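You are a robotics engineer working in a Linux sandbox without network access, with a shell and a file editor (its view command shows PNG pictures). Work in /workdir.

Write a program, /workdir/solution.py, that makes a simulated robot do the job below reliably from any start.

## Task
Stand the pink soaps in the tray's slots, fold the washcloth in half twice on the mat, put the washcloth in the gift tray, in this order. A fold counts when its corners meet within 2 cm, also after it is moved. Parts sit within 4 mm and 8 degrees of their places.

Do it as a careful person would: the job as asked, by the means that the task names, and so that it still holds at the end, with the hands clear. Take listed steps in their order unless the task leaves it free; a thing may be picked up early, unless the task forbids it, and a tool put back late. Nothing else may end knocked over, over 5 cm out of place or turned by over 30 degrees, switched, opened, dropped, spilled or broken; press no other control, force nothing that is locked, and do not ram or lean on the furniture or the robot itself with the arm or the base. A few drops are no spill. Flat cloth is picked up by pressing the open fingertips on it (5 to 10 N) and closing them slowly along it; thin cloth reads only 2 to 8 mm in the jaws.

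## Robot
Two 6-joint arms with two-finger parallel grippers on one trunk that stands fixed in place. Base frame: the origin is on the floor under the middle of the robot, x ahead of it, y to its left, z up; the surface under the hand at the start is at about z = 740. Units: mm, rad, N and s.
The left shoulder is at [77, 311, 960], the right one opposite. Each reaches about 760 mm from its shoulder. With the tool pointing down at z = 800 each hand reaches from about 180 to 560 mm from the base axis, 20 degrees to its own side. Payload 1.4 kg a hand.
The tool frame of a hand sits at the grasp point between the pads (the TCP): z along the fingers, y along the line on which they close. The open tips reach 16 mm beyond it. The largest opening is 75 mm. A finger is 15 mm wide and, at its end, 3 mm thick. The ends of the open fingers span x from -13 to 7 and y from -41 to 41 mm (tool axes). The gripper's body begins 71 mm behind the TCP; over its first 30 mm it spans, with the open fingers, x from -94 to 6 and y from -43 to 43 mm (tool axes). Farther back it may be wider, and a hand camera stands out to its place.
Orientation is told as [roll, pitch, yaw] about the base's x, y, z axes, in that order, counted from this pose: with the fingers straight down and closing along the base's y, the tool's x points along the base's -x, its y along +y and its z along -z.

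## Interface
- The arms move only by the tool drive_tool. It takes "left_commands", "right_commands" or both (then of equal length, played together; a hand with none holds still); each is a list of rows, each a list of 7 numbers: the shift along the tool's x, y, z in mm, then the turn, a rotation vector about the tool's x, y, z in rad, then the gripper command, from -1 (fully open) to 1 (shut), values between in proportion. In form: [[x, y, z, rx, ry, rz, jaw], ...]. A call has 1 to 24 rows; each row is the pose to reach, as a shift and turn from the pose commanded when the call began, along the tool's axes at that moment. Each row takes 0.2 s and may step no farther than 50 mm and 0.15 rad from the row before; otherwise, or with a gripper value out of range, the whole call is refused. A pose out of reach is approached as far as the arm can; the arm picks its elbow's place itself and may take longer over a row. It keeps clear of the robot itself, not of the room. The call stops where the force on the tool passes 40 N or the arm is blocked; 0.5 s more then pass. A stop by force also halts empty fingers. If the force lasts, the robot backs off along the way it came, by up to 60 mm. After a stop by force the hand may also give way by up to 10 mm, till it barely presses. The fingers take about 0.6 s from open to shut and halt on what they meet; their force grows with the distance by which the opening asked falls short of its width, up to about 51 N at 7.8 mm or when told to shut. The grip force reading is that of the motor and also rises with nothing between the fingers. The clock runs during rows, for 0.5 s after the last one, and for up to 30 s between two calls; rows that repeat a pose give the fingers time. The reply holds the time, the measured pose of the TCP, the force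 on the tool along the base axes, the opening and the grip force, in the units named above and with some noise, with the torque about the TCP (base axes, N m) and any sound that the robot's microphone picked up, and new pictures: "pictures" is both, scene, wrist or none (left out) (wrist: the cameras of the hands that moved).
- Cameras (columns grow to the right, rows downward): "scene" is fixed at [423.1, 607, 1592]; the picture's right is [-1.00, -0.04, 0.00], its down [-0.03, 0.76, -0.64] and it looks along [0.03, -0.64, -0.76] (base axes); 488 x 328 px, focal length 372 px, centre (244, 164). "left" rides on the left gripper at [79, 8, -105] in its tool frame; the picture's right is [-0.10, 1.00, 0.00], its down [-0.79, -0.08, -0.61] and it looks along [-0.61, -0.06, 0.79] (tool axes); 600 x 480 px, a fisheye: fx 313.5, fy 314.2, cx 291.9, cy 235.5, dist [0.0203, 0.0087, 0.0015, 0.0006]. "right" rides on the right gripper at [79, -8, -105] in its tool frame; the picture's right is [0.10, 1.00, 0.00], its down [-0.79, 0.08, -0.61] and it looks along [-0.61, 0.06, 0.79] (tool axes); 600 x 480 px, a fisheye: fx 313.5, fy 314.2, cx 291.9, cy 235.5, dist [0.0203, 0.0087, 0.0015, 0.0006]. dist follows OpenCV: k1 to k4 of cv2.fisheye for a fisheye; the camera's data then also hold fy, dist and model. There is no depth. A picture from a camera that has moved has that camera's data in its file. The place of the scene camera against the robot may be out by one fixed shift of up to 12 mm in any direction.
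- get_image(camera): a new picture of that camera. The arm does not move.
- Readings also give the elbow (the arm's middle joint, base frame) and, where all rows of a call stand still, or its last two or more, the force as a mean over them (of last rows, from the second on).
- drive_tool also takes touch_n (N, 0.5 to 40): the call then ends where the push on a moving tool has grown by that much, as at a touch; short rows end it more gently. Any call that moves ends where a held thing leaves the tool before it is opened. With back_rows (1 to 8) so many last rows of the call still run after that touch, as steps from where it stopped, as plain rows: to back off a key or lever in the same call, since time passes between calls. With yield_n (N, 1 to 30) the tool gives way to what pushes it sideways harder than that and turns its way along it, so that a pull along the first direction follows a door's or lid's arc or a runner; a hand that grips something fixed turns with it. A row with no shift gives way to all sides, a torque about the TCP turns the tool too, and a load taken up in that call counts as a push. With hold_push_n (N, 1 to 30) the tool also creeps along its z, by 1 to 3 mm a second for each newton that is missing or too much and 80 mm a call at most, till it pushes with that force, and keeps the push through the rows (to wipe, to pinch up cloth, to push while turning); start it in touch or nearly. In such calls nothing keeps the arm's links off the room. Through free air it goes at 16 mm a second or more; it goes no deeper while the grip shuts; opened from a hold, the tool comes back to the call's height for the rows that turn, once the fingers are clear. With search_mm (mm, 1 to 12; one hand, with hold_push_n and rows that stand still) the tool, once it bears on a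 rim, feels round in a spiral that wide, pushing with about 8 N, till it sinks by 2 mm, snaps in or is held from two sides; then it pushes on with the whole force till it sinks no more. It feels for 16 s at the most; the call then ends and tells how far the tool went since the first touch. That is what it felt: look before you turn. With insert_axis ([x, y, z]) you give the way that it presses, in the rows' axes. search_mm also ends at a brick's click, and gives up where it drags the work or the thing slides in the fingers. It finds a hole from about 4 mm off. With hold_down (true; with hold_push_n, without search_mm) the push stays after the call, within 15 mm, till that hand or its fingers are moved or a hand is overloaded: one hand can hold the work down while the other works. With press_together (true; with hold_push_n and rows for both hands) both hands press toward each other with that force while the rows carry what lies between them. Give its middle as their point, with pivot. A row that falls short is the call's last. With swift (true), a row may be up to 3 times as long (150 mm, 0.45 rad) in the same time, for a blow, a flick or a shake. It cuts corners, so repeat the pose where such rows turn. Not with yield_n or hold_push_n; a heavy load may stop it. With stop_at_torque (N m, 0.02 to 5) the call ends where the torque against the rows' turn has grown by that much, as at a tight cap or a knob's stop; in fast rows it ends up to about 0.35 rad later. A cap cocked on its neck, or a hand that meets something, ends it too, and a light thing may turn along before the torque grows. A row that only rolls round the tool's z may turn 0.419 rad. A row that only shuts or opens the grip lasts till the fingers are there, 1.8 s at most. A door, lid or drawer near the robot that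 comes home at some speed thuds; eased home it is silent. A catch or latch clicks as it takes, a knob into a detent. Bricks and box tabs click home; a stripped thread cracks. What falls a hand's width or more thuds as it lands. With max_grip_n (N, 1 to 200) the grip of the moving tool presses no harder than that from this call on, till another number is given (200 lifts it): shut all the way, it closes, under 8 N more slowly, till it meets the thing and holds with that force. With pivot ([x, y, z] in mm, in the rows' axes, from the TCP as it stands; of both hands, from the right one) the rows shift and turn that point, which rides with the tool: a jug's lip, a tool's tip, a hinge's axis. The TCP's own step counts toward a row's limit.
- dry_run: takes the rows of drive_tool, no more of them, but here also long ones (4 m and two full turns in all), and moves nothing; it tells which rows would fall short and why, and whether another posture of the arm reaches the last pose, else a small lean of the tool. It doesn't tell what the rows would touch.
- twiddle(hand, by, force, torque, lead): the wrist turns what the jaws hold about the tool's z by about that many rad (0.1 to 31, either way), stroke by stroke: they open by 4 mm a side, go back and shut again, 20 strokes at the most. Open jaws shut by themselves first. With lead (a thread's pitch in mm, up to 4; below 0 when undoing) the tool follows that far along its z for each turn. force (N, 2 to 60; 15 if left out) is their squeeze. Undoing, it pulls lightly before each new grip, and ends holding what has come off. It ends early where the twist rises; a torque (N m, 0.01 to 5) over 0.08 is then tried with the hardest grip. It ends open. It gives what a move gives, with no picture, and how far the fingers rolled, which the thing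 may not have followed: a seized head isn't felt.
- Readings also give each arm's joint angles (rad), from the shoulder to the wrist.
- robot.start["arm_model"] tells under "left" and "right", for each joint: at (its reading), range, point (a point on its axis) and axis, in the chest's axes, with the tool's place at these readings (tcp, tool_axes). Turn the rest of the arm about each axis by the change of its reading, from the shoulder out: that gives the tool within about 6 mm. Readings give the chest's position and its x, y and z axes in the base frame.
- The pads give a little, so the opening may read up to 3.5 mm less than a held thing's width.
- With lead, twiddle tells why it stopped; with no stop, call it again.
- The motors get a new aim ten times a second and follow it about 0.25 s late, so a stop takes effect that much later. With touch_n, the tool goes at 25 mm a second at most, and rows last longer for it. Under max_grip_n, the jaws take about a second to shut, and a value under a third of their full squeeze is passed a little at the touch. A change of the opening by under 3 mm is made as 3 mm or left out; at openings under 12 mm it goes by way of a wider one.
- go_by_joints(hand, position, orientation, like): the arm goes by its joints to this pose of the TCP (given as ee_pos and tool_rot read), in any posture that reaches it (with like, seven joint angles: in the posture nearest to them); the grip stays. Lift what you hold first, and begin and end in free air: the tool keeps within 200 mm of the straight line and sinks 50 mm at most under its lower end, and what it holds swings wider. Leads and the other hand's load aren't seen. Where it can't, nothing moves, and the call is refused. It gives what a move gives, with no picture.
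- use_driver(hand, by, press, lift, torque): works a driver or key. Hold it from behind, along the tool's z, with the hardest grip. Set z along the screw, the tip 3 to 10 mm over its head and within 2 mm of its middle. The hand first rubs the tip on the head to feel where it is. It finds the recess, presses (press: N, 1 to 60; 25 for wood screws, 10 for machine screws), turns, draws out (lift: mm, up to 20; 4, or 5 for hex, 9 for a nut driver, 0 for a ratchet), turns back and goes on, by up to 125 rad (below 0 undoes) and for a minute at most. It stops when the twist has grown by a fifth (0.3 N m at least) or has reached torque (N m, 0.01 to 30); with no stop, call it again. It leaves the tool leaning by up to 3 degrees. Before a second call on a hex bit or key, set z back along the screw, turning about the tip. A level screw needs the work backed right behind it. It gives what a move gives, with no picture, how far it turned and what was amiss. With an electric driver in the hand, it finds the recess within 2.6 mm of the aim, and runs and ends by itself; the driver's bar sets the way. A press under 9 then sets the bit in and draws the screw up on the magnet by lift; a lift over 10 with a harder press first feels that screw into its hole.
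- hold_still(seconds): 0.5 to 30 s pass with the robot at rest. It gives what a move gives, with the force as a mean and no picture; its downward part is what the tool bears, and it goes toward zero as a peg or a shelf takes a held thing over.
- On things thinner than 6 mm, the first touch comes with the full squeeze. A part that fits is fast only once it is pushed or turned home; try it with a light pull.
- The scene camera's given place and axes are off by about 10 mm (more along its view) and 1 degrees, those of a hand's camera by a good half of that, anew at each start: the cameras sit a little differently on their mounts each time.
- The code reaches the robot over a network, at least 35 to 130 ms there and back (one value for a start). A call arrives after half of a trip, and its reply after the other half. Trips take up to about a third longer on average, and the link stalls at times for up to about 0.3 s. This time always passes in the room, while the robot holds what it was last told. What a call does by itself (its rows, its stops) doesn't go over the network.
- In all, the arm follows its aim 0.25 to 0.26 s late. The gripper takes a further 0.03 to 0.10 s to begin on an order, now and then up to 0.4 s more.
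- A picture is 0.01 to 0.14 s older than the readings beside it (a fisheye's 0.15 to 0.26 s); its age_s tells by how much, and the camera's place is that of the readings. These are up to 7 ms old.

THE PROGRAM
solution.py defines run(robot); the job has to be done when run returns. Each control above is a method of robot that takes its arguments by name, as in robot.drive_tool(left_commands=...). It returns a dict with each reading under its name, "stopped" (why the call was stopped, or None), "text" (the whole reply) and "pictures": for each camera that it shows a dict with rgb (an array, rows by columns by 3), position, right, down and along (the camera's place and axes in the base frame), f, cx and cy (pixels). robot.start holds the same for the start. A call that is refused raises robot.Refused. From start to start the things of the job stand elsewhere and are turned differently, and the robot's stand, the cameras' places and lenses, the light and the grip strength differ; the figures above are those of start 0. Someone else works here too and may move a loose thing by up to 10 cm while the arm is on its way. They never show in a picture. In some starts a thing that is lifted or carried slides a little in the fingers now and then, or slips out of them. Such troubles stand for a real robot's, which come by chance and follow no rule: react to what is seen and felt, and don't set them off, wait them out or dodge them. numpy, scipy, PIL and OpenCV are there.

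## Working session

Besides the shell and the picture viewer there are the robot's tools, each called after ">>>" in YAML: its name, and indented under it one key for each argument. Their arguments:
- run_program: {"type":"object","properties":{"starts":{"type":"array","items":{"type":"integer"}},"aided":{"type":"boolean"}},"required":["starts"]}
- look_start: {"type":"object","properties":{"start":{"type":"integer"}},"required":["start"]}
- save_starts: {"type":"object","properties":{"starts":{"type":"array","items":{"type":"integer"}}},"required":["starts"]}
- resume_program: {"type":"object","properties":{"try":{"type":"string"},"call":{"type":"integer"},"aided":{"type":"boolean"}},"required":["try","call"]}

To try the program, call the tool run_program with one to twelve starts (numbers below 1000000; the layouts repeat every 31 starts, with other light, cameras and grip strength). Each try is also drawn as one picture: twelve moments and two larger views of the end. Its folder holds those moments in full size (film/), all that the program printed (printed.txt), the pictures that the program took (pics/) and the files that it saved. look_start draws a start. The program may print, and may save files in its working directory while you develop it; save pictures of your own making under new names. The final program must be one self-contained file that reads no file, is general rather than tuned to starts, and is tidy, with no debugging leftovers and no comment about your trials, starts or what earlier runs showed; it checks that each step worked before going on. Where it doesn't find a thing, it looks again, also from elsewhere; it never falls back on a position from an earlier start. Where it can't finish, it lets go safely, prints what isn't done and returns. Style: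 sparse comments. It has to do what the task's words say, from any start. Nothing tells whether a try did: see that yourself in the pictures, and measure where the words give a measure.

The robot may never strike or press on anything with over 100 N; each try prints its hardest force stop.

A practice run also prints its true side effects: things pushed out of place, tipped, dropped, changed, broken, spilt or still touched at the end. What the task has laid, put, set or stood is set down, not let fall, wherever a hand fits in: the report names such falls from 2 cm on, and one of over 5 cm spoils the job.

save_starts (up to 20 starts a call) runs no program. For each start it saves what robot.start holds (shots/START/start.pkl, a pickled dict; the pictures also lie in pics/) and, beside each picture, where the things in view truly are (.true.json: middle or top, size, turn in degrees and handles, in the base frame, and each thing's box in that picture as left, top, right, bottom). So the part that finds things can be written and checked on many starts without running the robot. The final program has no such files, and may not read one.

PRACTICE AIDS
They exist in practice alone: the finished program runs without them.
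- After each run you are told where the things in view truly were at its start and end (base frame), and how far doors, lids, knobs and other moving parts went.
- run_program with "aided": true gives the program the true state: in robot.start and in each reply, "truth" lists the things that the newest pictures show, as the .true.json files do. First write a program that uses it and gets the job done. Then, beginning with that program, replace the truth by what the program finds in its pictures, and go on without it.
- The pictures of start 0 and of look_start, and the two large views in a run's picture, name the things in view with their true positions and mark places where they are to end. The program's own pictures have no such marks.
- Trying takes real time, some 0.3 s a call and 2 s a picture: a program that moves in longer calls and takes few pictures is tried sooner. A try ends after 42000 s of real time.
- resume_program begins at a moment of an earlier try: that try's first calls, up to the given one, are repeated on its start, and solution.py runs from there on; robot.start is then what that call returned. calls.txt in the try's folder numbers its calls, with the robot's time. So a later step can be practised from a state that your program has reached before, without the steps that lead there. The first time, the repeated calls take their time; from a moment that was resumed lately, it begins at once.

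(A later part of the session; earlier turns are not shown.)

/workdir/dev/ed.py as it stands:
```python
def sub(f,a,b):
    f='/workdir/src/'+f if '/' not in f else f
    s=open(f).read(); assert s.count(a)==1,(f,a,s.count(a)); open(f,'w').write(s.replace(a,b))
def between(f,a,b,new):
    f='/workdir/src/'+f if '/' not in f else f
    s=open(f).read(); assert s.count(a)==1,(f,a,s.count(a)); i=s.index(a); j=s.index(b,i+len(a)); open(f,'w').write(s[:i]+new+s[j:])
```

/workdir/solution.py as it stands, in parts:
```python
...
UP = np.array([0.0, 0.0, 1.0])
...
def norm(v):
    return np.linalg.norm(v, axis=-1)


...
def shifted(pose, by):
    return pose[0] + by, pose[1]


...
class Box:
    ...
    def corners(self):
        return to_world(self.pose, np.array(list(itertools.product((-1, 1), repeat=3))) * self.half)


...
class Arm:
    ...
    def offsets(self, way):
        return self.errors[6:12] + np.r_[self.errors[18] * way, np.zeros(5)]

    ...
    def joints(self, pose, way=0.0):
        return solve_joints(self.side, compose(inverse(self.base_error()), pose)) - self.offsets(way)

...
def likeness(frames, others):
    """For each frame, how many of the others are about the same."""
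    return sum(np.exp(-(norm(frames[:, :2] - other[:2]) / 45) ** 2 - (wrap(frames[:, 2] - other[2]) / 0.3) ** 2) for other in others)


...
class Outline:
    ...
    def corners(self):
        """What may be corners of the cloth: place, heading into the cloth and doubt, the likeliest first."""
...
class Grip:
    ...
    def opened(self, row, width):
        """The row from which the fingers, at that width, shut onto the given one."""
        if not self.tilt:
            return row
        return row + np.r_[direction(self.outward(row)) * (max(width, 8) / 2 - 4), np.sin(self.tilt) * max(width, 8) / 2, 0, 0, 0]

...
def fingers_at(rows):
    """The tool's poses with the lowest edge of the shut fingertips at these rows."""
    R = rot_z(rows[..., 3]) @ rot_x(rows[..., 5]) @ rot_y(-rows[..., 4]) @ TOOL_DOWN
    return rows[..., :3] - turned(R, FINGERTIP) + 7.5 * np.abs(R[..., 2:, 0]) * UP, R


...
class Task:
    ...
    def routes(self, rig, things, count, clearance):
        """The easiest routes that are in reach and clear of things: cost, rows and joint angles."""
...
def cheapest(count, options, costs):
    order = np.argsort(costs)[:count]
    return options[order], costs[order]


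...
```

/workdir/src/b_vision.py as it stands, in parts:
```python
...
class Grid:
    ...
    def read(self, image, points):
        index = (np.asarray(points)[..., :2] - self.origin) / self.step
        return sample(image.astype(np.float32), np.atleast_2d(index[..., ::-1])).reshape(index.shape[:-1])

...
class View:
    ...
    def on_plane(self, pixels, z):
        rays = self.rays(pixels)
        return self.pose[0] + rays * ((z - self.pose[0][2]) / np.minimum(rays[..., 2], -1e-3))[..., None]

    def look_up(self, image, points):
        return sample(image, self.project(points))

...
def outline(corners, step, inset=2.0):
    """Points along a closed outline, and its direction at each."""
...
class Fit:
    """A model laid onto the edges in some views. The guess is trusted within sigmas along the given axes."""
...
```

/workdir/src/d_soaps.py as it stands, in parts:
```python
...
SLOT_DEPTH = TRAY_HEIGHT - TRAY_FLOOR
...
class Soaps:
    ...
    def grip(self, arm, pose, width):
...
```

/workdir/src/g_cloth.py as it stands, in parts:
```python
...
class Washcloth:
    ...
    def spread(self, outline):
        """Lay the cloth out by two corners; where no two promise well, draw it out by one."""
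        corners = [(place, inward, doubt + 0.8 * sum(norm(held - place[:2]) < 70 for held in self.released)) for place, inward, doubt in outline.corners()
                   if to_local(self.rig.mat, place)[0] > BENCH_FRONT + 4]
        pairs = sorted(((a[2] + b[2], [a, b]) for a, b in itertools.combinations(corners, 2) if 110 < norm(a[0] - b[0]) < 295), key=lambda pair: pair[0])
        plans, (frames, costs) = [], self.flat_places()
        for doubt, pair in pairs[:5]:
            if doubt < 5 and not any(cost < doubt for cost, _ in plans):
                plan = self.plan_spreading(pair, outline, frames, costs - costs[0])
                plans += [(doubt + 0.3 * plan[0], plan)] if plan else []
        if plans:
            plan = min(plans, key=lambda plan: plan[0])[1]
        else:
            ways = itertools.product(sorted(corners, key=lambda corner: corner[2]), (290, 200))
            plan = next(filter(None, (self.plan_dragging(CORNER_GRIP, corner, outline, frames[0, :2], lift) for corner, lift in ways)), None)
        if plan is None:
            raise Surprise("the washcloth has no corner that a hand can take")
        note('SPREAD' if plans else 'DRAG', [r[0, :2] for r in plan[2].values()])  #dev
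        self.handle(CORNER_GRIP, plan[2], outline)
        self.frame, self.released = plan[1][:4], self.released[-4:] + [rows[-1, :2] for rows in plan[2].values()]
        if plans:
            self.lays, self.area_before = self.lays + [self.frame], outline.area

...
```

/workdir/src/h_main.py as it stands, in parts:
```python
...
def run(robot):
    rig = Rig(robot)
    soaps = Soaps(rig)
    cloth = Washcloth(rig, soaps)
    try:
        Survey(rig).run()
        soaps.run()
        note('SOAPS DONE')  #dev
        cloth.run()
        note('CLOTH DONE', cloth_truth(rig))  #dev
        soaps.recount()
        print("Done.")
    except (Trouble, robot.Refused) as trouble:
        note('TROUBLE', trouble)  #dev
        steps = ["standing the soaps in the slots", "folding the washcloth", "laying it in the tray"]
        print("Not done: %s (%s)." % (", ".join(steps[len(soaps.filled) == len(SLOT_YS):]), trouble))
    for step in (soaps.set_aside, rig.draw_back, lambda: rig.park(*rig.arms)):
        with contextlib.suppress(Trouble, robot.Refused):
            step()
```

```bash
cd /workdir && cat src/d_soaps.py | grep -v '#dev$' | sed -n 1,470p
```

```text
# ---------------------------------------------------------------- planning the soaps' ways

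HOVER = 60.0
SOAP_GRIP_N = 30
GRASP_KINDS = [(across, lean) for across, leans in enumerate([range(-50, 66, 5), range(-90, 91, 5)]) for lean in np.radians(leans)]
# The turns that leave a soap as it is.
TWINS = np.array([rot_y(a) @ rot_z(b) for a in np.arange(4) * np.pi / 2 for b in (0, np.pi)])


def grasp_on_soap(across, lean):
    """The tool's pose in the soap's frame, with the fingers on its broad faces or across its width."""
    R = hand_turn(across * np.pi / 2, lean)
    return min(20, 46 * (np.pi / 2 - abs(lean))) * UP - 9 * R[:, 2] * [1, 1, 0], R


def grasp_width(across):
    return 2 * SOAP_HALF[1 - across]


def slot_pose(tray, index):
    """Where a soap is when it stands in a slot."""
    return compose(tray, (np.array([SLOT_X, SLOT_YS[index], TRAY_FLOOR + SOAP_HALF[2]]), np.eye(3)))


def tray_box(tray):
    return Box(compose(tray, (UP * TRAY_HEIGHT / 2, np.eye(3))), [*TRAY_HALF, TRAY_HEIGHT / 2])


def tray_parts(tray):
    """The tray's walls and the block with its slots."""
    parts = [((-127, 0), (3, TRAY_HALF[1])), ((93, 0), (37, TRAY_HALF[1]))] + [((0, y), (TRAY_HALF[0], 3)) for y in (-101, 101)]
    return [Box(compose(tray, (np.array([*middle, TRAY_HEIGHT / 2]), np.eye(3))), [*half, TRAY_HEIGHT / 2]) for middle, half in parts]


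def grasp_costs(rig, arm, places, grasp, width, things):
    """How awkward a grasp is at each twin of each place of a soap."""
    twins = np.array([place[1] for place in places])[:, None] @ TWINS
    p, R = compose((np.array([place[0] for place in places])[:, None], twins), grasp)
    tried = (R[..., 2, 2] < -0.41) & ((twins[..., 2, 2] > 0.6) | (np.abs(twins[..., 2, 1]) > 0.5))
    low, high = (arm.joints((p[tried] + z * UP, R[tried])) for z in (0, HOVER))
    margin = np.minimum(joint_margin(low), joint_margin(high))
    costs, fine = np.full(tried.shape, np.inf), margin > 0.04
    tried[tried] = fine
    if fine.any():
        things = [*things, rig.waiting(rig.other(arm))]
        centres, radii = arm.body(low[fine], width + 20, NO_LOAD)
        room = np.minimum(rig.room((centres + np.where(radii > 0, 0, 9)[:, None] * UP, radii), things),
                          rig.room(arm.body(high[fine], width + 20, NO_LOAD), things))
        cost = 0.6 * np.arccos(np.minimum(-R[tried][:, 2, 2], 1)) ** 2 + 8 * np.maximum(0.3 - margin[fine], 0) + 0.4 * np.maximum(9 - room, 0)
        costs[tried] = np.where(room > 3, cost + width / 300, np.inf)
    return costs


def reach_costs(rig, trays):
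    """How awkward the worst slot is to get at, for each of some poses of the tray."""
    slots = [slot_pose(tray, i) for tray in trays for i in range(len(SLOT_YS))]
    rims = [Box(tray_box(trays[0]).pose, [900, 900, TRAY_HEIGHT / 2])]
    costs = [grasp_costs(rig, arm, slots, grasp_on_soap(*kind), grasp_width(kind[0]), rims).min(1) for arm in rig.arms for kind in GRASP_KINDS]
    return np.min(costs, axis=0).reshape(len(trays), -1).max(1)


def resting_places(mat, things):
    """Free, level places on the bench where a soap can be stood or laid on its way."""
    places = []
    for x, y in itertools.product(np.arange(-130, 240, 35), np.arange(-400, 300, 35)):
        centre, edge = to_world(mat, [x, y, 0]), max(abs(x), abs(y)) - MAT_HALF
        if abs(edge) > 32 and all(thing.gap(at_height(centre, 750)) > 52 for thing in things):
            floor = at_height(centre, MAT_Z if edge < 0 else TABLE_Z)
            places += [(floor + SOAP_HALF[2] * UP, rot_z(yaw)) for yaw in np.arange(6) * np.pi / 6]
            places += [(floor + SOAP_HALF[1] * UP, rot_z(yaw) @ rot_x(np.pi / 2)) for yaw in np.arange(3) * np.pi / 6]
    return places


class Ways:
    """The easiest ways into one slot, straight or by setting a soap down and taking it anew."""

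    def __init__(self, rig, slot, things):
        self.rig, self.things = rig, things
        self.places = [slot] + resting_places(rig.mat, things)
        self.grasps = [(arm, grasp_on_soap(*kind), grasp_width(kind[0])) for arm in rig.arms for kind in GRASP_KINDS]
        costs = np.array([grasp_costs(rig, arm, self.places, *rest, things).min(1) for arm, *rest in self.grasps])
        self.from_place = np.r_[0.0, np.full(len(self.places) - 1, np.inf)]
        for _ in range(3):
            self.from_place[1:] = 2.0 + (costs[:, 1:] + (costs + self.from_place).min(1)[:, None]).min(0)
        self.from_grasp = (costs + self.from_place).min(1)

    def pick(self, soap, things, blocked):
        """The whole cost, the arm, the twin of the soap's pose, the grasp on that and its width. Poses like the blocked ones cost more."""
        costs = np.array([grasp_costs(self.rig, arm, [soap], *rest, things)[0] for arm, *rest in self.grasps])
        costs += self.from_grasp[:, None]
        turns = soap[1] @ TWINS @ np.array([grasp[1] for _, grasp, _ in self.grasps])[:, None]
        for p, R in blocked:
            costs += 3 * (norm(p - soap[0]) < 60) * ((turns * R).sum((-1, -2)) > 2.3)
        index, twin = np.unravel_index(costs.argmin(), costs.shape)
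        arm, grasp, width = self.grasps[index]
        return costs.min(), arm, (soap[0], soap[1] @ TWINS[twin]), grasp, width

    def place(self, arm, grasp, width):
        """Where to put a soap that is held so, and whether that is the slot; None if nowhere."""
        costs = grasp_costs(self.rig, arm, self.places, grasp, width, self.things) + np.minimum(self.from_place, 50)[:, None]
        index, twin = np.unravel_index(costs.argmin(), costs.shape)
        centre, R = self.places[index]
        return ((centre, R @ TWINS[twin]), index == 0) if np.isfinite(costs.min()) else None


# ---------------------------------------------------------------- the soaps

SLOT_DEPTH = TRAY_HEIGHT - TRAY_FLOOR
# A soap stands either on its slot's floor or, wedged, well over this height above it.
SEATED = 5.5
SLOT_SEARCH = [(0, 0), (0, 0), (2.5, 0), (-2.5, 0), (0, 2), (0, -2), (5, 0), (-5, 0), (2.5, 2), (-2.5, -2), (2.5, -2), (-2.5, 2)]


class Soaps:
    """Stands the soaps in the tray's slots."""

    def __init__(self, rig):
        self.rig = rig
        self.tray = self.cloth = self.bystanders = self.scene = None
        self.held = self.grasp = self.pattern = None
        self.filled, self.loose, self.blocked = [], [], []
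        self.drawn = np.zeros(4)

    def run(self):
        surprises = 0
        self.take_stock()
        while len(self.filled) < len(SLOT_YS):
            try:
                self.advance()
                if len(self.filled) == len(SLOT_YS):
                    self.inspect_tray()
            except Surprise as surprise:
                surprises += 1
                if surprises > 14:
                    raise Trouble(str(surprise))
                self.take_stock()

    def boxes(self, without=None):
        soaps = [slot_pose(self.tray, i) for i in self.filled] + [soap for soap in self.loose if soap is not without]
        return [Box(soap, SOAP_HALF) for soap in soaps]

    def things(self, without=None):
        return [tray_box(self.tray), self.cloth, self.bystanders, *self.boxes(without)]

    def solids(self, without=None):
        """The things without the cloth, and with the tray hollow."""
        return [*tray_parts(self.tray), self.bystanders, *self.boxes(without)]

    def inspect_tray(self):
        """Find the tray and see that the filled slots still are; gives the views taken."""
        rig = self.rig
        rig.park(*rig.arms)
        self.scene = rig.scene_view()
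        views = [self.scene]
        first = find_tray(views, self.tray, self.filled)
        spots = [pose[0] for pose in (first and first.pose, self.tray) if pose]
        for spot in spots + [to_world(rig.mat, [x, -290, 0]) for x in (0, 150, -100)]:
            close = rig.look(rig.right, at_height(spot, 765), 320, 3, 140)
            views += close
            fit = find_tray(close, self.tray, self.filled) if close else None
            if fit:
                self.tray = fit.pose
                self.filled = [i for i in self.filled if self.slot_is_covered(close, i)]
                rig.park(*rig.arms)
                return views
        raise Trouble("the tray was not found")

    def check_tray(self):
        """Inspect the tray if the scene camera shows wood in other places than it did."""
        views, points = (self.scene, self.rig.scene_view()), Grid(self.tray[0], 220, 4).points(TABLE_Z + TRAY_HEIGHT / 2)
        clear = np.all([view.look_up(view.open * view.lit * (1 - view.yellow()), points) > 0.9 for view in views], axis=0)
        before, now = (view.look_up(view.wood(), points) for view in views)
        changed = ndimage.binary_opening(clear & (np.abs(now - before) > 0.7), iterations=1)
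        if changed.sum() > 150:
            self.inspect_tray()

    def recount(self):
        """See that the soaps still stand in their slots."""
        views = self.rig.look(self.rig.right, at_height(self.tray[0], 765), 320, 3, 140)
        self.filled = [i for i in self.filled if self.slot_is_covered(views, i)]
        if len(self.filled) < len(SLOT_YS):
            raise Trouble("a soap has left its slot")

    def refit_tray(self, view, filled):
        return Fit([view], functools.partial(tray_model, filled=filled), self.tray, [4, 4, 1.5, 0.005, 0.005, 0.02], (10, 6, 4, 3, 3))

    def confirm_tray(self, view):
        """The tray's pose as a close view shows it."""
        fit = self.refit_tray(view, self.filled)
        if fit.support < max(25, 0.25 * fit.in_sight):
            raise Surprise("the tray is no longer where it was")
        return fit.pose

    def slanting_view(self, slot):
        rig, soap = self.rig, slot_pose(self.tray, slot)
        arm = rig.nearer_arm(soap[0])
        side = at_height(unit(arm_base(arm.side)[:2] - soap[0][:2]), 1)
        return rig.look_from(arm, soap[0], unit(side), Box(soap, SOAP_HALF + 15).corners(), 815)

    def rise(self, view, slot):
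        """How far from its proper height the soap in a slot stands; the slot's depth if it doesn't show in it."""
        home = slot_pose(self.refit_tray(view, self.filled + [slot]).pose, slot)
        fits = [Fit([view], soap_top_model, shifted(home, z * UP), [1, 0.7, 8, 0.02, 0.03, 0.02], (10, 7, 4, 3, 3), home[1]) for z in (0, SLOT_DEPTH / 2, SLOT_DEPTH)]
        fit = max(fits, key=lambda fit: fit.support)
        return abs(fit.pose[0][2] - home[0][2]) if fit.support >= 22 else SLOT_DEPTH

    def slot_is_covered(self, views, index):
        soap = slot_pose(self.tray, index)
        points = to_world(soap, np.array(list(itertools.product((-20, 0, 20), (-7, 7), (8, 22)))))[None]
        cover = hull(views, [soap_mask(view, norm(view.pose[0] - soap[0])) for view in views], points, 0.5).mean()
        return cover > 0.65

    def take_stock(self):
        rig = self.rig
        views = self.inspect_tray()
        outlooks = [(rig.left, -80, 270), (rig.left, 90, 260), (rig.left, 0, 60), (rig.right, 120, -60), (rig.right, -80, -200), (rig.left, 0, 420)]
        for count, (arm, x, y) in enumerate(outlooks):
            rig.park(rig.other(arm))
            views += rig.look(arm, to_world(rig.mat, [x, y, 20]), 330, 2, 110)
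            if count and self.find_loose(views):
                break

    def find_loose(self, views):
        """Find the things on the bench; whether all soaps are accounted for then."""
        self.cloth = find_heap(views, [view.yellow() for view in views], 785)
        self.bystanders = find_heap(views, [without_holes(view.green() * view.open) for view in views], 772)
        self.loose = [soap for soap in find_soaps(views) if self.is_plain_case(soap)]
        while len(self.boxes()) + (self.held is not None) < len(SLOT_YS):
            stray = self.seek_stray(views)
            if stray is None:
                return False
            slots = [i for i in range(len(SLOT_YS)) if norm(stray[0] - slot_pose(self.tray, i)[0]) < 8 and i not in self.filled]
            if slots and self.rise(self.slanting_view(slots[0]), slots[0]) < SEATED:
                self.filled += slots
            else:
                self.loose.append(stray)
        return True

    def is_on_tray(self, soap):
        return tray_box(self.tray).gap(at_height(soap[0], 750)) < 8

    def is_plain_case(self, soap):
        """Whether a soap seems to rest on the bare bench, at a place where no grasp has failed."""
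        return not self.is_on_tray(soap) and self.cloth.gap(at_height(soap[0], 750)) > 30 and all(norm(soap[0] - p) > 40 for p, _ in self.blocked)

    def seek_stray(self, views):
        """Have a close look at what is pink in some views and none of the known soaps; its pose if it is a soap."""
        place = pinkest_place([view.without(self.boxes()) for view in views])
        if place is None:
            return None
        arm, around, close = self.rig.nearer_arm(place), Box((place, np.eye(3)), [42, 42, 30]).corners(), []
        for bearing in heading(arm_base(arm.side) - place) + np.arange(4) * np.pi / 2:
            with contextlib.suppress(Surprise):
                close.append(self.rig.look_from(arm, place, unit(at_height(direction(bearing), 1.2)), around, 815))
        return find_stray([view.without(self.boxes()) for view in close])

    def advance(self):
        """Bring one soap into a slot, or a step nearer to it."""
        rig = self.rig
        if not self.loose and self.held is None:
            raise Surprise("no more soaps were found")
        if self.held is None and reach_costs(rig, [self.tray])[0] > 1.5:
            self.draw_tray_nearer()
        empty = sorted(set(range(len(SLOT_YS))) - set(self.filled), key=lambda i: -norm(slot_pose(self.tray, i)[0] - arm_base(-1)))
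        # A soap that has fallen on the tray may bar the slots, so it goes first.
        first = max(filter(self.is_on_tray, self.loose), key=lambda soap: soap[0][2], default=None)
        choice = [first] if first else self.loose
        for obstacles, slot in itertools.product((self.things, self.solids), empty):
            ways = Ways(rig, slot_pose(self.tray, slot), self.things(first))
            if self.held is not None:
                break
            picks = [ways.pick(soap, obstacles(soap), self.blocked) for soap in choice]
            best = int(np.argmin([pick[0] for pick in picks]))
            if np.isfinite(picks[best][0]):
                self.loose = [soap for soap in self.loose if soap is not choice[best]]
                self.take(*picks[best][1:])
                ways.things = self.things()
                break
        else:
            raise Trouble("no soap can be brought to the slots that are still empty")
        arm, width, in_hand = self.held
        target = ways.place(arm, inverse(in_hand), width) or ways.place(arm, self.grasp, width)
        if target is None:
            raise Trouble("there is nowhere to put the soap that is held")
        if target[1]:
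            self.insert(target[0], slot)
        else:
            self.set_down(target[0])

    def draw_tray_nearer(self):
        """Draw the tray by a wall, as little as it takes for the hands to reach all its slots."""
        rig, steps = self.rig, np.arange(-60, 61, 10)
        frame = np.r_[self.tray[0][:2], heading(self.tray[1][:, 0]), 1]
        moves = np.array(list(itertools.product(steps, steps, np.radians([-20, -10, 0, 10, 20]), [0])))
        rims = placed(frame + moves, rim(TRAY_HALF, 30, 0)[0], TABLE_Z + 15)[..., :3]
        on_mat = np.maximum(MAT_HALF - np.abs(to_local(rig.mat, rims)[..., :2]).max(-1), 0).max(-1)
        trays = [(at_height(goal, self.tray[0][2]), rot_z(goal[2])) for goal in frame + moves]
        in_all = self.drawn + moves
        costs = reach_costs(rig, trays) + (norm(in_all[:, :2]) / 40) ** 6 + (in_all[:, 2] / 0.36) ** 6 + np.abs(moves[:, 2]) + on_mat / 20
        costs += 0.6 * moves.any(1)
        room = rig.room((rims, 0), [self.cloth, self.bystanders] + [Box(soap, SOAP_HALF) for soap in self.loose], floor=0)
        best = np.argmin(np.where(room > 5, costs, np.inf))
        x, y = TRAY_HALF - TRAY_WALL / 2
        walls = [(-x, 0, 0, 0)] + [(BED_X, side * y, 0, np.pi / 2) for side in (-1, 1)]
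        tasks = [Task(arm, WALL_GRIP, *placed([frame, frame + moves[best]], [wall], TABLE_Z + 15)) for arm in rig.arms for wall in walls]
        plan = best_plan(rig, tasks, [task.cost() for task in tasks], lambda task: [task], self.things()[1:])
        if plan and moves[best].any():
            arm = plan[1].arm
            start, end = zip(*fingers_at(plan[2][arm]))
            rig.park(rig.other(arm))
            rig.swing({arm: arm.joints(shifted(start, HOVER * UP))}, {arm: WALL_GRIP.opening})
            self.confirm_tray(rig.view(arm))
            self.grip(arm, start, TRAY_WALL)
            rig.follow({arm: [end]}, 8)
            rig.stay([arm], 4, {arm: WALL_GRIP.opening})
            self.withdraw(arm, end)
            self.tray = trays[best]
            self.take_stock()
            self.drawn += [*(self.tray[0][:2] - frame[:2]), wrap(heading(self.tray[1][:, 0]) - frame[2]), 0]

    def take(self, arm, soap, grasp, width):
        rig = self.rig
        rig.park(rig.other(arm))
        rig.swing({arm: arm.joints(shifted(compose(soap, grasp), HOVER * UP))}, {arm: width + 20})
        view = rig.view(arm)
        fit = fit_resting_soap([view], soap, 4, (14, 9, 6, 4, 3, 3))
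        if fit is None or norm(fit.pose[0] - soap[0]) > 12:
            self.blocked.append(compose(soap, grasp))
            raise Surprise("a soap is no longer where it was")
        soap = fit.pose
        pose = compose(soap, grasp)
        self.grip(arm, pose, width)
        close = rig.view(arm)
        guess = Pattern(view, soap).follow(close, compose(arm.pose, self.squared(compose(inverse(arm.pose), soap), grasp)), arm.pose[1], turns=False)
        fit = Fit([close.unmasked()], soap_model, guess, [0.7, 0.5, 0.7, 0.003, 0.004, 0.003], (4, 3, 3), arm.pose[1])
        self.grasp, self.pattern = grasp, Pattern(close, fit.pose)
        self.hold(arm, width, compose(inverse(arm.pose), fit.pose))
        self.withdraw(arm, pose)
        self.check_grip()

    def grip(self, arm, pose, width):
        rig = self.rig
        rig.settle({arm: shifted(pose, 32 * UP)}, 1.5)
        if rig.miss(arm, pose) > 8 or not rig.follow({arm: [pose]}, 14) or arm.pose[0][2] > pose[0][2] + 9:
            self.blocked.append(pose)
            self.withdraw(arm, pose)
            raise Surprise("the fingers met something on their way down")
        rig.stay([arm], 6, {arm: [0] * 6}, max_grip_n=SOAP_GRIP_N)
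        if abs(arm.width - width + 1) > 4:
            self.blocked.append(pose)
            rig.stay([arm], 3, {arm: min(arm.width + 20, FULL_OPENING)})
            self.withdraw(arm, pose)
            raise Surprise("the fingers missed what they were to take")

    @staticmethod
    def squared(in_hand, grasp):
        """A soap's pose in the hand once the fingers have centred it and turned it to their faces."""
        ideal = inverse(grasp)[1]
        return in_hand[0] * [1, 0, 1], rot_y(rotvec(in_hand[1] @ ideal.T)[1]) @ ideal

    def hold(self, arm, width, in_hand):
        self.held, arm.load = (arm, width, in_hand), Box(in_hand, SOAP_HALF).corners()

    def withdraw(self, arm, pose):
        self.rig.follow({arm: [shifted(pose, HOVER * UP)]}, 18, pushes={arm: np.zeros(3)})

    def check_grip(self):
        arm, width, _ = self.held
        if abs(arm.width - width + 1) > 4:
            self.held, arm.load = None, NO_LOAD
            self.rig.stay([arm], 3, {arm: FULL_OPENING})
            raise Surprise("a soap slipped out of the fingers")

    def measure_held(self):
        """Look at the soap in the hand; gives the view."""
        self.check_grip()
        arm, width, in_hand = self.held
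        view = self.rig.view(arm)
        self.hold(arm, width, compose(inverse(arm.pose), self.pattern.follow(view, compose(arm.pose, in_hand), arm.pose[1])))
        return view

    def hover_over(self, target):
        """Carry the soap over a place and look at both."""
        arm, _, in_hand = self.held
        self.rig.swing({arm: arm.joints(shifted(compose(target, inverse(in_hand)), HOVER * UP))})
        return self.measure_held()

    def let_go(self, pose):
        arm, width, _ = self.held
        self.rig.stay([arm], 4, {arm: width + 14}, {arm: np.zeros(3)})
        self.held, arm.load = None, NO_LOAD
        self.withdraw(arm, pose)

    def set_down(self, target):
        rig, arm = self.rig, self.held[0]
        view = self.hover_over(target)
        around = Grid(target[0], 30, 3).points(TABLE_Z + 2)
        if view.look_up((1 - view.plain()) * view.lit * view.open, around).mean() > 0.2:
            raise Surprise("something lies where a soap was to be put")
        pose = compose(target, inverse(self.held[2]))
        rig.follow({arm: [shifted(pose, 10 * UP)]}, 18)
        rig.follow({arm: [pose]}, 6, pushes={arm: -2.5 * UP})
        soap = compose(arm.pose, self.held[2])
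        self.let_go(pose)
        self.loose.append((at_height(soap[0], target[0][2]), rot_z(rotvec(soap[1] @ target[1].T)[2]) @ target[1]))

    def set_aside(self):
        """Set a soap that is still held down on a free place."""
        if self.held is not None:
            arm, width, in_hand = self.held
            places = resting_places(self.rig.mat, self.things())
            costs = grasp_costs(self.rig, arm, places, inverse(in_hand), width, self.things())
            index, twin = np.unravel_index(costs.argmin(), costs.shape)
            if np.isfinite(costs.min()):
                self.set_down((places[index][0], places[index][1] @ TWINS[twin]))

    def insert(self, target, slot):
        rig, (arm, width, _) = self.rig, self.held
        for offset in SLOT_SEARCH:
            tray = self.confirm_tray(self.hover_over(target))
            place = compose(compose(tray, compose(inverse(self.tray), target)), (np.array([*offset, 0.0]), np.eye(3)))
            in_hand = self.held[2]
            pose = compose(place, inverse(in_hand))
            if not self.lower_into_slot(arm, pose):
                self.withdraw(arm, pose)
                continue
            self.check_grip()
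            self.let_go(pose)
            rise = self.rise(rig.view(arm), slot)
            if rise >= SEATED:
                rise = min(rise, self.rise(self.slanting_view(slot), slot))
            if rise < SEATED:
                self.filled.append(slot)
                return
            pose = shifted(pose, rise * UP)
            rig.park(rig.other(arm))
            rig.swing({arm: arm.joints(shifted(pose, HOVER * UP))}, {arm: width + 20})
            self.grip(arm, pose, width)
            self.hold(arm, width, in_hand)
            self.withdraw(arm, pose)
            break
        self.set_aside()
        raise Surprise("a soap does not go into its slot")

    def lower_into_slot(self, arm, pose):
        """Whether the soap gets past the slot's rim and down to its floor."""
        rig = self.rig
        rig.settle({arm: shifted(pose, (SLOT_DEPTH + 5) * UP)}, 0.7, 4)
        if rig.miss(arm, pose) > 8:
            return False
        for height, push, slack in ((SLOT_DEPTH - 12, 0, 6.5), (0, 3, 5)):
            went = rig.follow({arm: [shifted(pose, height * UP)]}, 6, pushes={arm: -push * UP})
            if not went or arm.pose[0][2] > pose[0][2] + height + slack:
                return False
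        return True
```

```bash
cd /workdir && grep -n "class Trouble" -A10 src/c_robot.py | head -16; grep -n "def on_plane" -B2 -A8 src/*.py; grep -n "def draw_back" -A22 src/c_robot.py; awk 'length>150 {print NR": "$0}' solution.py
```

```text
src/b_vision.py-118-        return local @ self.pose[1].T
src/b_vision.py-119-
src/b_vision.py:120:    def on_plane(self, pixels, z):
src/b_vision.py-121-        rays = self.rays(pixels)
src/b_vision.py-122-        return self.pose[0] + rays * ((z - self.pose[0][2]) / np.minimum(rays[..., 2], -1e-3))[..., None]
src/b_vision.py-123-
src/b_vision.py-124-    def look_up(self, image, points):
src/b_vision.py-125-        return sample(image, self.project(points))
src/b_vision.py-126-
src/b_vision.py-127-    def sees(self, points):
src/b_vision.py-128-        return self.look_up(self.open, points) > 0.9
326:    def draw_back(self):
327-        """Open and lift the hands that are down on the bench."""
328-        for arm in self.arms:
329-            if arm.tip[2] < MAT_Z + 45:
330-                self.stay([arm], 3, {arm: max(arm.width, 30)}, {arm: np.zeros(3)})
331-                self.play(pace({arm: np.array([arm.q, arm.joints(shifted(arm.pose, 70 * UP))])}, 18))
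332-
333-    def picture(self, camera):
334-        return self.call("get_image", camera=camera)["pictures"][camera]
335-
336-    def view(self, arm):
337-        picture = self.picture(arm.name)
338-        pose = arm.camera_pose(given_pose(picture), arm.q, arm.way[0])
339-        view = View(picture, pose, arm.white, self.hidden_by_fingers(arm, picture))
340-        view.source = (picture, pose, arm.white, self.hidden_by_fingers(arm, picture))  #dev
341-        return view
342-
343-    def look(self, arm, target, distance, count, radius=0.0):
344-        """Views from above of all within a radius of a point, at about that distance and from places well apart."""
345-        random = np.random.default_rng(self.looks)
346-        self.looks += 1
347-        yaw, lean, roll, reach, x, y = random.uniform([-np.pi, -0.4, -0.4, 0.8, -0.6, -0.6], [np.pi, 1.2, 0.4, 1.25, 0.6, 0.6], (6000, 6)).T
348-        R = hand_turn(yaw, lean) @ rot_x(roll)
1494:         fits = [Fit([view], soap_top_model, shifted(home, z * UP), [1, 0.7, 8, 0.02, 0.03, 0.02], (10, 7, 4, 3, 3), home[1]) for z in (0, SLOT_DEPTH / 2, SLOT_DEPTH)]
2240:         corners = [(place, inward, doubt + 0.8 * sum(norm(held - place[:2]) < 70 for held in self.released)) for place, inward, doubt in outline.corners()
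2242:         pairs = sorted(((a[2] + b[2], [a, b]) for a, b in itertools.combinations(corners, 2) if 110 < norm(a[0] - b[0]) < 295), key=lambda pair: pair[0])
2419:         frames, costs = cheapest(1200, frames, awkward + off_mat / 50 + 1.5 * likeness(frames, self.poor_flats) + 0.3 * likeness(frames, self.lays[2:]))
2518:             paths = {arm: [arm.joints(shifted(fingers_at(grip.opened(routes[arm][0], w)), offsets[arm]), arm.way[0]) for w in np.r_[width, widths[2:], 0]] for arm in arms}
```

```bash
cd /workdir && grep -n "^class Trouble\|^class Surprise" -A2 src/*.py; cat > /tmp/ed4.py <<'EOF'
exec(open('dev/ed.py').read())
between('src/b_vision.py',"    def on_plane(self, pixels, z):","    def look_up(self, image, points):","")
sub('src/d_soaps.py',"""        fits = [Fit([view], soap_top_model, shifted(home, z * UP), [1, 0.7, 8, 0.02, 0.03, 0.02], (10, 7, 4, 3, 3), home[1]) for z in (0, SLOT_DEPTH / 2, SLOT_DEPTH)]""",
"""        fits = [Fit([view], soap_top_model, shifted(home, z * UP), [1, 0.7, 8, 0.02, 0.03, 0.02], (10, 7, 4, 3, 3), home[1])
                for z in (0, SLOT_DEPTH / 2, SLOT_DEPTH)]""")
f='src/g_cloth.py'
sub(f,"""for held in self.released)) for place, inward, doubt in outline.corners()
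                   if to_local""","""for held in self.released))
                   for place, inward, doubt in outline.corners() if to_local""")
sub(f,"""        pairs = sorted(((a[2] + b[2], [a, b]) for a, b in itertools.combinations(corners, 2) if 110 < norm(a[0] - b[0]) < 295), key=lambda pair: pair[0])
""","""        pairs = [(a[2] + b[2], [a, b]) for a, b in itertools.combinations(corners, 2) if 110 < norm(a[0] - b[0]) < 295]
""")
sub(f,"for doubt, pair in pairs[:5]:","for doubt, pair in sorted(pairs, key=lambda pair: pair[0])[:5]:")
sub(f,"""        frames, costs = cheapest(1200, frames, awkward + off_mat / 50 + 1.5 * likeness(frames, self.poor_flats) + 0.3 * likeness(frames, self.lays[2:]))
""","""        costs = awkward + off_mat / 50 + 1.5 * likeness(frames, self.poor_flats) + 0.3 * likeness(frames, self.lays[2:])
        frames, costs = cheapest(1200, frames, costs)
""")
sub(f,"""            paths = {arm: [arm.joints(shifted(fingers_at(grip.opened(routes[arm][0], w)), offsets[arm]), arm.way[0]) for w in np.r_[width, widths[2:], 0]] for arm in arms}
""","""            paths = {arm: [arm.joints(shifted(fingers_at(grip.opened(routes[arm][0], w)), offsets[arm]), arm.way[0])
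                           for w in np.r_[width, widths[2:], 0]] for arm in arms}
""")
sub('src/h_main.py',"except (Trouble, robot.Refused) as trouble:","except (Trouble, robot.Refused, ValueError) as trouble:")
EOF
python3 /tmp/ed4.py && python3 dev/build.py final && python3 -c "
import numpy as np; print(issubclass(np.linalg.LinAlgError,ValueError))
import solution" && tail -20 solution.py && cp solution.py old/final_1.py
```

```text
src/a_geometry.py:36:class Trouble(Exception):
src/a_geometry.py-37-    """A step could not be done."""
src/a_geometry.py-38-
--
src/a_geometry.py:40:class Surprise(Trouble):
src/a_geometry.py-41-    """Things are not as they were thought to be."""
src/a_geometry.py-42-
True


# ---------------------------------------------------------------- the job

def run(robot):
    rig = Rig(robot)
    soaps = Soaps(rig)
    cloth = Washcloth(rig, soaps)
    try:
        Survey(rig).run()
        soaps.run()
        cloth.run()
        soaps.recount()
        print("Done.")
    except (Trouble, robot.Refused, ValueError) as trouble:
        steps = ["standing the soaps in the slots", "folding the washcloth", "laying it in the tray"]
        print("Not done: %s (%s)." % (", ".join(steps[len(soaps.filled) == len(SLOT_YS):]), trouble))
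    for step in (soaps.set_aside, rig.draw_back, lambda: rig.park(*rig.arms)):
        with contextlib.suppress(Trouble, robot.Refused):
            step()
```

>>> run_program:
  starts: [144,145,150,151,152]

```text
start 144: the program ran to its end; ended at 5624 s after 2373 calls; force stops 1, the hardest at 40 N; side effects: none; picture: runs/086_start144/film.png
truly, at the start (base frame, mm): gift tray middle [516.0, -243.0, 756.0], turned -120.0 degrees; guest soap middle [408.0, 233.0, 767.0], turned -107.0 degrees; guest soap middle [639.0, 231.0, 767.0], turned 157.0 degrees; guest soap middle [473.0, 234.0, 767.0], turned -81.0 degrees; guest soap middle [552.0, 321.0, 767.0], turned 103.0 degrees; washcloth middle [441.0, 23.0, 760.0], its own corners [[454.0, 25.0, 745.0], [529.0, -59.0, 745.0], [321.0, 30.0, 745.0], [446.0, 162.0, 746.0]], 40% lying open; mat top [488.0, 10.0, 742.0], turned -90.0 degrees; gift tray top [533.0, -213.0, 747.0], turned -120.0 degrees; banded soap bar middle [448.0, 320.0, 755.0], turned -4.0 degrees; brown mailer right inner wall middle [447.0, 413.0, 741.0], turned to -0.0 degrees (shut 90.0, open 0.0); brown mailer right wall top middle [447.0, 443.0, 741.0], turned to -0.0 degrees (shut 90.0, open 0.0); brown mailer right front ear middle [370.0, 483.0, 741.0], turned to -0.0 degrees (shut 90.0, open 0.0)
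truly, at the end (base frame, mm): gift tray middle [517.0, -243.0, 757.0], turned -120.0 degrees; guest soap middle [534.0, -362.0, 772.0], turned -120.0 degrees; guest soap middle [405.0, -287.0, 772.0], turned -120.0 degrees; guest soap middle [491.0, -336.0, 772.0], turned -119.0 degrees; guest soap middle [448.0, -311.0, 772.0], turned 61.0 degrees; washcloth middle [515.0, -209.0, 760.0], its own corners [[425.0, -210.0, 757.0], [429.0, -218.0, 774.0], [420.0, -224.0, 749.0], [427.0, -213.0, 754.0]], 26% lying open; mat top [488.0, 10.0, 742.0], turned -90.0 degrees; gift tray top [534.0, -213.0, 747.0], turned -120.0 degrees; brown mailer right front ear middle [370.0, 483.0, 741.0], turned to -0.0 degrees (shut 90.0, open 0.0); banded soap bar middle [448.0, 320.0, 755.0], turned -4.0 degrees; brown mailer right inner wall middle [447.0, 413.0, 741.0], turned to -0.0 degrees (shut 90.0, open 0.0); brown mailer right wall top middle [447.0, 443.0, 741.0], turned to -0.0 degrees (shut 90.0, open 0.0); brown mailer right outer wall middle [447.0, 474.0, 741.0], turned to -0.0 degrees (shut 90.0, open 0.0); brown mailer front wall middle [369.0, 590.0, 741.0], turned to 0.0 degrees (shut 90.0, open 0.0); brown mailer middle [447.0, 590.0, 741.0], turned -90.0 degrees; brown mailer right back ear middle [525.0, 482.0, 741.0], turned to 0.0 degrees (shut 90.0, open 0.0)
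truly, parts that move: brown mailer right inner wall turns from 90 (shut) to 0 (open) degrees: -0 at the start, -0 to -0 on the way, -0 at the end; brown mailer right wall top turns from 90 (shut) to 0 (open) degrees: -0 at the start, -0 to -0 on the way, -0 at the end; brown mailer right front ear turns from 90 (shut) to 0 (open) degrees: -0 at the start, -0 to -0 on the way, -0 at the end; brown mailer right outer wall turns from 90 (shut) to 0 (open) degrees: -0 at the start, -0 to -0 on the way, -0 at the end; brown mailer front wall turns from 90 (shut) to 0 (open) degrees: 0 at the start, 0 to 0 on the way, 0 at the end; brown mailer right back ear turns from 90 (shut) to 0 (open) degrees: 0 at the start, 0 to 0 on the way, 0 at the end; brown mailer right lid wing turns from 90 (shut) to 0 (open) degrees: 0 at the start, 0 to 0 on the way, 0 at the end; brown mailer left front ear turns from 90 (shut) to 0 (open) degrees: -0 at the start, -0 to -0 on the way, -0 at the end
Done.

start 145: the program ran to its end; ended at 3129 s after 1425 calls; force stops 1, the hardest at 40 N; side effects: none; picture: runs/086_start145/film.png
truly, at the start (base frame, mm): gift tray middle [303.0, -593.0, 756.0], turned -82.0 degrees; guest soap middle [545.0, -11.0, 767.0], turned -123.0 degrees; guest soap middle [542.0, -143.0, 767.0], turned 89.0 degrees; guest soap middle [602.0, -184.0, 767.0], turned -179.0 degrees; guest soap middle [692.0, -275.0, 767.0], turned -47.0 degrees; washcloth middle [415.0, -320.0, 762.0], its own corners [[443.0, -331.0, 745.0], [418.0, -439.0, 746.0], [325.0, -235.0, 745.0], [519.0, -226.0, 746.0]], 41% lying open; mat top [423.0, -338.0, 742.0], turned -135.0 degrees; gift tray top [298.0, -559.0, 746.0], turned -82.0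 degrees
truly, at the end (base frame, mm): gift tray middle [303.0, -598.0, 757.0], turned -81.0 degrees; guest soap middle [292.0, -694.0, 772.0], turned 99.0 degrees; guest soap middle [392.0, -679.0, 772.0], turned -81.0 degrees; guest soap middle [341.0, -688.0, 772.0], turned 99.0 degrees; guest soap middle [243.0, -701.0, 772.0], turned -81.0 degrees; washcloth middle [298.0, -567.0, 759.0], its own corners [[232.0, -501.0, 760.0], [227.0, -511.0, 751.0], [236.0, -506.0, 774.0], [235.0, -496.0, 765.0]], 27% lying open; mat top [423.0, -338.0, 742.0], turned -135.0 degrees; gift tray top [298.0, -564.0, 747.0], turned -81.0 degrees
truly, parts that move: brown mailer right inner wall turns from 90 (shut) to 0 (open) degrees: -0 at the start, -0 to -0 on the way, -0 at the end; brown mailer right wall top turns from 90 (shut) to 0 (open) degrees: -0 at the start, -0 to -0 on the way, -0 at the end; brown mailer right outer wall turns from 90 (shut) to 0 (open) degrees: -0 at the start, -0 to -0 on the way, -0 at the end; brown mailer right front ear turns from 90 (shut) to 0 (open) degrees: -0 at the start, -0 to -0 on the way, -0 at the end; brown mailer right back ear turns from 90 (shut) to 0 (open) degrees: 0 at the start, 0 to 0 on the way, 0 at the end; brown mailer front wall turns from 90 (shut) to 0 (open) degrees: 0 at the start, 0 to 0 on the way, 0 at the end; brown mailer right lid wing turns from 90 (shut) to 0 (open) degrees: 0 at the start, 0 to 0 on the way, 0 at the end; brown mailer back wall turns from 90 (shut) to 0 (open) degrees: -0 at the start, -0 to -0 on the way, -0 at the end
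Done.

start 150: the program ran to its end; ended at 1458 s after 697 calls; force stops 0; side effects: none; picture: runs/086_start150/film.png
truly, at the start (base frame, mm): gift tray middle [494.0, -243.0, 756.0], turned -122.0 degrees; guest soap middle [463.0, 246.0, 767.0], turned -98.0 degrees; guest soap middle [357.0, 230.0, 767.0], turned 68.0 degrees; guest soap middle [336.0, 327.0, 767.0], turned -16.0 degrees; guest soap middle [582.0, 283.0, 767.0], turned 157.0 degrees; washcloth middle [386.0, 25.0, 758.0], its own corners [[421.0, 41.0, 745.0], [474.0, -57.0, 745.0], [293.0, 22.0, 700.0], [391.0, 166.0, 746.0]], 44% lying open; mat top [488.0, 10.0, 742.0], turned -90.0 degrees; gift tray top [512.0, -214.0, 747.0], turned -122.0 degrees; brown mailer right front ear middle [370.0, 483.0, 741.0], turned to -0.0 degrees (shut 90.0, open 0.0); brown mailer front wall middle [369.0, 590.0, 741.0], turned to 0.0 degrees (shut 90.0, open 0.0); brown mailer right outer wall middle [447.0, 474.0, 741.0], turned to -0.0 degrees (shut 90.0, open 0.0); brown mailer right wall top middle [447.0, 443.0, 741.0], turned to -0.0 degrees (shut 90.0, open 0.0); brown mailer right inner wall middle [447.0, 413.0, 741.0], turned to -0.0 degrees (shut 90.0, open 0.0); brown mailer middle [447.0, 590.0, 741.0], turned -90.0 degrees; brown mailer left front ear middle [370.0, 697.0, 741.0], turned to -0.0 degrees (shut 90.0, open 0.0); banded soap bar middle [448.0, 320.0, 755.0], turned -4.0 degrees
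truly, at the end (base frame, mm): gift tray middle [495.0, -243.0, 757.0], turned -121.0 degrees; guest soap middle [509.0, -361.0, 772.0], turned 59.0 degrees; guest soap middle [423.0, -310.0, 772.0], turned 59.0 degrees; guest soap middle [466.0, -336.0, 772.0], turned 59.0 degrees; guest soap middle [380.0, -284.0, 772.0], turned -121.0 degrees; washcloth middle [514.0, -219.0, 760.0], its own corners [[429.0, -255.0, 750.0], [425.0, -245.0, 760.0], [428.0, -249.0, 764.0], [432.0, -245.0, 776.0]], 25% lying open; mat top [488.0, 10.0, 742.0], turned -90.0 degrees; gift tray top [512.0, -214.0, 747.0], turned -121.0 degrees; brown mailer right front ear middle [370.0, 483.0, 741.0], turned to -0.0 degrees (shut 90.0, open 0.0); banded soap bar middle [448.0, 320.0, 755.0], turned -4.0 degrees; brown mailer right inner wall middle [447.0, 413.0, 741.0], turned to -0.0 degrees (shut 90.0, open 0.0); brown mailer right wall top middle [447.0, 443.0, 741.0], turned to -0.0 degrees (shut 90.0, open 0.0); brown mailer right outer wall middle [447.0, 474.0, 741.0], turned to -0.0 degrees (shut 90.0, open 0.0); brown mailer front wall middle [369.0, 590.0, 741.0], turned to 0.0 degrees (shut 90.0, open 0.0); brown mailer middle [447.0, 590.0, 741.0], turned -90.0 degrees; brown mailer right back ear middle [525.0, 482.0, 741.0], turned to 0.0 degrees (shut 90.0, open 0.0)
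truly, parts that move: brown mailer right front ear turns from 90 (shut) to 0 (open) degrees: -0 at the start, -0 to -0 on the way, -0 at the end; brown mailer front wall turns from 90 (shut) to 0 (open) degrees: 0 at the start, 0 to 0 on the way, 0 at the end; brown mailer right outer wall turns from 90 (shut) to 0 (open) degrees: -0 at the start, -0 to -0 on the way, -0 at the end; brown mailer right wall top turns from 90 (shut) to 0 (open) degrees: -0 at the start, -0 to -0 on the way, -0 at the end; brown mailer right inner wall turns from 90 (shut) to 0 (open) degrees: -0 at the start, -0 to -0 on the way, -0 at the end; brown mailer left front ear turns from 90 (shut) to 0 (open) degrees: -0 at the start, -0 to -0 on the way, -0 at the end; brown mailer right back ear turns from 90 (shut) to 0 (open) degrees: 0 at the start, 0 to 0 on the way, 0 at the end; brown mailer right lid wing turns from 90 (shut) to 0 (open) degrees: 0 at the start, 0 to 0 on the way, 0 at the end
Done.

start 151: the program ran to its end; ended at 1607 s after 758 calls; force stops 0; side effects: none; picture: runs/086_start151/film.png
truly, at the start (base frame, mm): gift tray middle [468.0, -311.0, 755.0], turned -8.0 degrees; guest soap middle [250.0, 278.0, 767.0], turned 0.0 degrees; guest soap middle [339.0, 241.0, 767.0], turned -79.0 degrees; guest soap middle [621.0, 240.0, 767.0], turned 152.0 degrees; guest soap middle [461.0, 297.0, 767.0], turned -15.0 degrees; washcloth middle [390.0, 27.0, 761.0], its own corners [[401.0, 20.0, 745.0], [488.0, -50.0, 745.0], [261.0, -7.0, 747.0], [361.0, 160.0, 746.0]], 40% lying open; mat top [388.0, 10.0, 742.0], turned -90.0 degrees; gift tray top [435.0, -307.0, 745.0], turned -8.0 degrees; banded soap bar middle [348.0,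 320.0, 755.0], turned -4.0 degrees; brown mailer right inner wall middle [347.0, 413.0, 741.0], turned to -0.0 degrees (shut 90.0, open 0.0); brown mailer right wall top middle [347.0, 443.0, 741.0], turned to -0.0 degrees (shut 90.0, open 0.0); brown mailer right outer wall middle [347.0, 474.0, 741.0], turned to -0.0 degrees (shut 90.0, open 0.0); brown mailer right front ear middle [269.0, 483.0, 741.0], turned to -0.0 degrees (shut 90.0, open 0.0); brown mailer right back ear middle [425.0, 483.0, 741.0], turned to 0.0 degrees (shut 90.0, open 0.0); brown mailer right lid wing middle [504.0, 493.0, 741.0], turned to 0.0 degrees (shut 90.0, open 0.0); brown mailer middle [347.0, 590.0, 741.0], turned -90.0 degrees
truly, at the end (base frame, mm): gift tray middle [466.0, -303.0, 755.0], turned -9.0 degrees; guest soap middle [554.0, -342.0, 772.0], turned -9.0 degrees; guest soap middle [570.0, -243.0, 772.0], turned 171.0 degrees; guest soap middle [548.0, -391.0, 772.0], turned -9.0 degrees; guest soap middle [562.0, -292.0, 772.0], turned 171.0 degrees; washcloth middle [428.0, -306.0, 757.0], its own corners [[370.0, -243.0, 748.0], [367.0, -231.0, 752.0], [373.0, -231.0, 759.0], [373.0, -236.0, 774.0]], 26% lying open; mat top [388.0, 10.0, 742.0], turned -90.0 degrees; gift tray top [432.0, -298.0, 745.0], turned -9.0 degrees; brown mailer right front ear middle [269.0, 483.0, 741.0], turned to -0.0 degrees (shut 90.0, open 0.0); banded soap bar middle [348.0, 320.0, 755.0], turned -4.0 degrees; brown mailer right inner wall middle [347.0, 413.0, 741.0], turned to -0.0 degrees (shut 90.0, open 0.0); brown mailer right wall top middle [347.0, 443.0, 741.0], turned to -0.0 degrees (shut 90.0, open 0.0); brown mailer right outer wall middle [347.0, 474.0, 741.0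], turned to -0.0 degrees (shut 90.0, open 0.0); brown mailer front wall middle [268.0, 590.0, 741.0], turned to 0.0 degrees (shut 90.0, open 0.0); brown mailer right back ear middle [425.0, 483.0, 741.0], turned to 0.0 degrees (shut 90.0, open 0.0); brown mailer middle [347.0, 590.0, 741.0], turned -90.0 degrees
truly, parts that move: brown mailer right inner wall turns from 90 (shut) to 0 (open) degrees: -0 at the start, -0 to -0 on the way, -0 at the end; brown mailer right wall top turns from 90 (shut) to 0 (open) degrees: -0 at the start, -0 to -0 on the way, -0 at the end; brown mailer right outer wall turns from 90 (shut) to 0 (open) degrees: -0 at the start, -0 to -0 on the way, -0 at the end; brown mailer right front ear turns from 90 (shut) to 0 (open) degrees: -0 at the start, -0 to -0 on the way, -0 at the end; brown mailer right back ear turns from 90 (shut) to 0 (open) degrees: 0 at the start, 0 to 0 on the way, 0 at the end; brown mailer right lid wing turns from 90 (shut) to 0 (open) degrees: 0 at the start, 0 to 0 on the way, 0 at the end; brown mailer front wall turns from 90 (shut) to 0 (open) degrees: 0 at the start, 0 to 0 on the way, 0 at the end; brown mailer back wall turns from 90 (shut) to 0 (open) degrees: -0 at the start, -0 to -0 on the way, -0 at the end
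Done.

start 152: the program ran to its end; ended at 2020 s after 972 calls; force stops 0; side effects: none; picture: runs/086_start152/film.png
truly, at the start (base frame, mm): gift tray middle [431.0, -278.0, 756.0], turned 122.0 degrees; guest soap middle [293.0, 309.0, 767.0], turned -62.0 degrees; guest soap middle [605.0, 241.0, 767.0], turned 128.0 degrees; guest soap middle [534.0, 259.0, 767.0], turned -97.0 degrees; guest soap middle [455.0, 232.0, 767.0], turned -111.0 degrees; washcloth middle [349.0, 22.0, 760.0], its own corners [[369.0, 24.0, 745.0], [437.0, -59.0, 745.0], [223.0, -11.0, 727.0], [353.0, 163.0, 746.0]], 44% lying open; mat top [438.0, 10.0, 742.0], turned -90.0 degrees; gift tray top [449.0, -307.0, 746.0], turned 122.0 degrees; brown mailer right front ear middle [320.0, 483.0, 741.0], turned to -0.0 degrees (shut 90.0, open 0.0); brown mailer front wall middle [319.0, 590.0, 741.0], turned to 0.0 degrees (shut 90.0, open 0.0); brown mailer right outer wall middle [397.0, 474.0, 741.0], turned to -0.0 degrees (shut 90.0, open 0.0); brown mailer right wall top middle [397.0, 443.0, 741.0], turned to -0.0 degrees (shut 90.0, open 0.0); brown mailer right inner wall middle [397.0, 413.0, 741.0], turned to -0.0 degrees (shut 90.0, open 0.0); brown mailer middle [397.0, 590.0, 741.0], turned -90.0 degrees; banded soap bar middle [398.0, 320.0, 755.0], turned -4.0 degrees; brown mailer right back ear middle [475.0, 483.0, 741.0], turned to 0.0 degrees (shut 90.0, open 0.0)
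truly, at the end (base frame, mm): gift tray middle [426.0, -278.0, 756.0], turned 122.0 degrees; guest soap middle [439.0, -158.0, 774.0], turned -59.0 degrees; guest soap middle [397.0, -184.0, 774.0], turned 121.0 degrees; guest soap middle [354.0, -210.0, 774.0], turned 122.0 degrees; guest soap middle [315.0, -240.0, 783.0], turned 121.0 degrees; washcloth middle [426.0, -291.0, 758.0], its own corners [[342.0, -267.0, 760.0], [328.0, -276.0, 749.0], [339.0, -286.0, 773.0], [340.0, -268.0, 766.0]], 27% lying open; mat top [438.0, 10.0, 742.0], turned -90.0 degrees; gift tray top [444.0, -306.0, 746.0], turned 122.0 degrees; brown mailer right front ear middle [320.0, 483.0, 741.0], turned to -0.0 degrees (shut 90.0, open 0.0); banded soap bar middle [398.0, 320.0, 755.0], turned -4.0 degrees; brown mailer right inner wall middle [397.0, 413.0, 741.0], turned to -0.0 degrees (shut 90.0, open 0.0); brown mailer right wall top middle [397.0, 443.0, 741.0], turned to -0.0 degrees (shut 90.0, open 0.0); brown mailer right outer wall middle [397.0, 474.0, 741.0], turned to -0.0 degrees (shut 90.0, open 0.0); brown mailer front wall middle [319.0, 590.0, 741.0], turned to 0.0 degrees (shut 90.0, open 0.0); brown mailer right back ear middle [475.0, 483.0, 741.0], turned to 0.0 degrees (shut 90.0, open 0.0); brown mailer middle [397.0, 590.0, 741.0], turned -90.0 degrees
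truly, parts that move: brown mailer right front ear turns from 90 (shut) to 0 (open) degrees: -0 at the start, -0 to -0 on the way, -0 at the end; brown mailer front wall turns from 90 (shut) to 0 (open) degrees: 0 at the start, 0 to 0 on the way, 0 at the end; brown mailer right outer wall turns from 90 (shut) to 0 (open) degrees: -0 at the start, -0 to -0 on the way, -0 at the end; brown mailer right wall top turns from 90 (shut) to 0 (open) degrees: -0 at the start, -0 to -0 on the way, -0 at the end; brown mailer right inner wall turns from 90 (shut) to 0 (open) degrees: -0 at the start, -0 to -0 on the way, -0 at the end; brown mailer right back ear turns from 90 (shut) to 0 (open) degrees: 0 at the start, 0 to 0 on the way, 0 at the end; brown mailer right lid wing turns from 90 (shut) to 0 (open) degrees: 0 at the start, 0 to 0 on the way, 0 at the end; brown mailer back wall turns from 90 (shut) to 0 (open) degrees: -0 at the start, -0 to -0 on the way, -0 at the end
Done.
```

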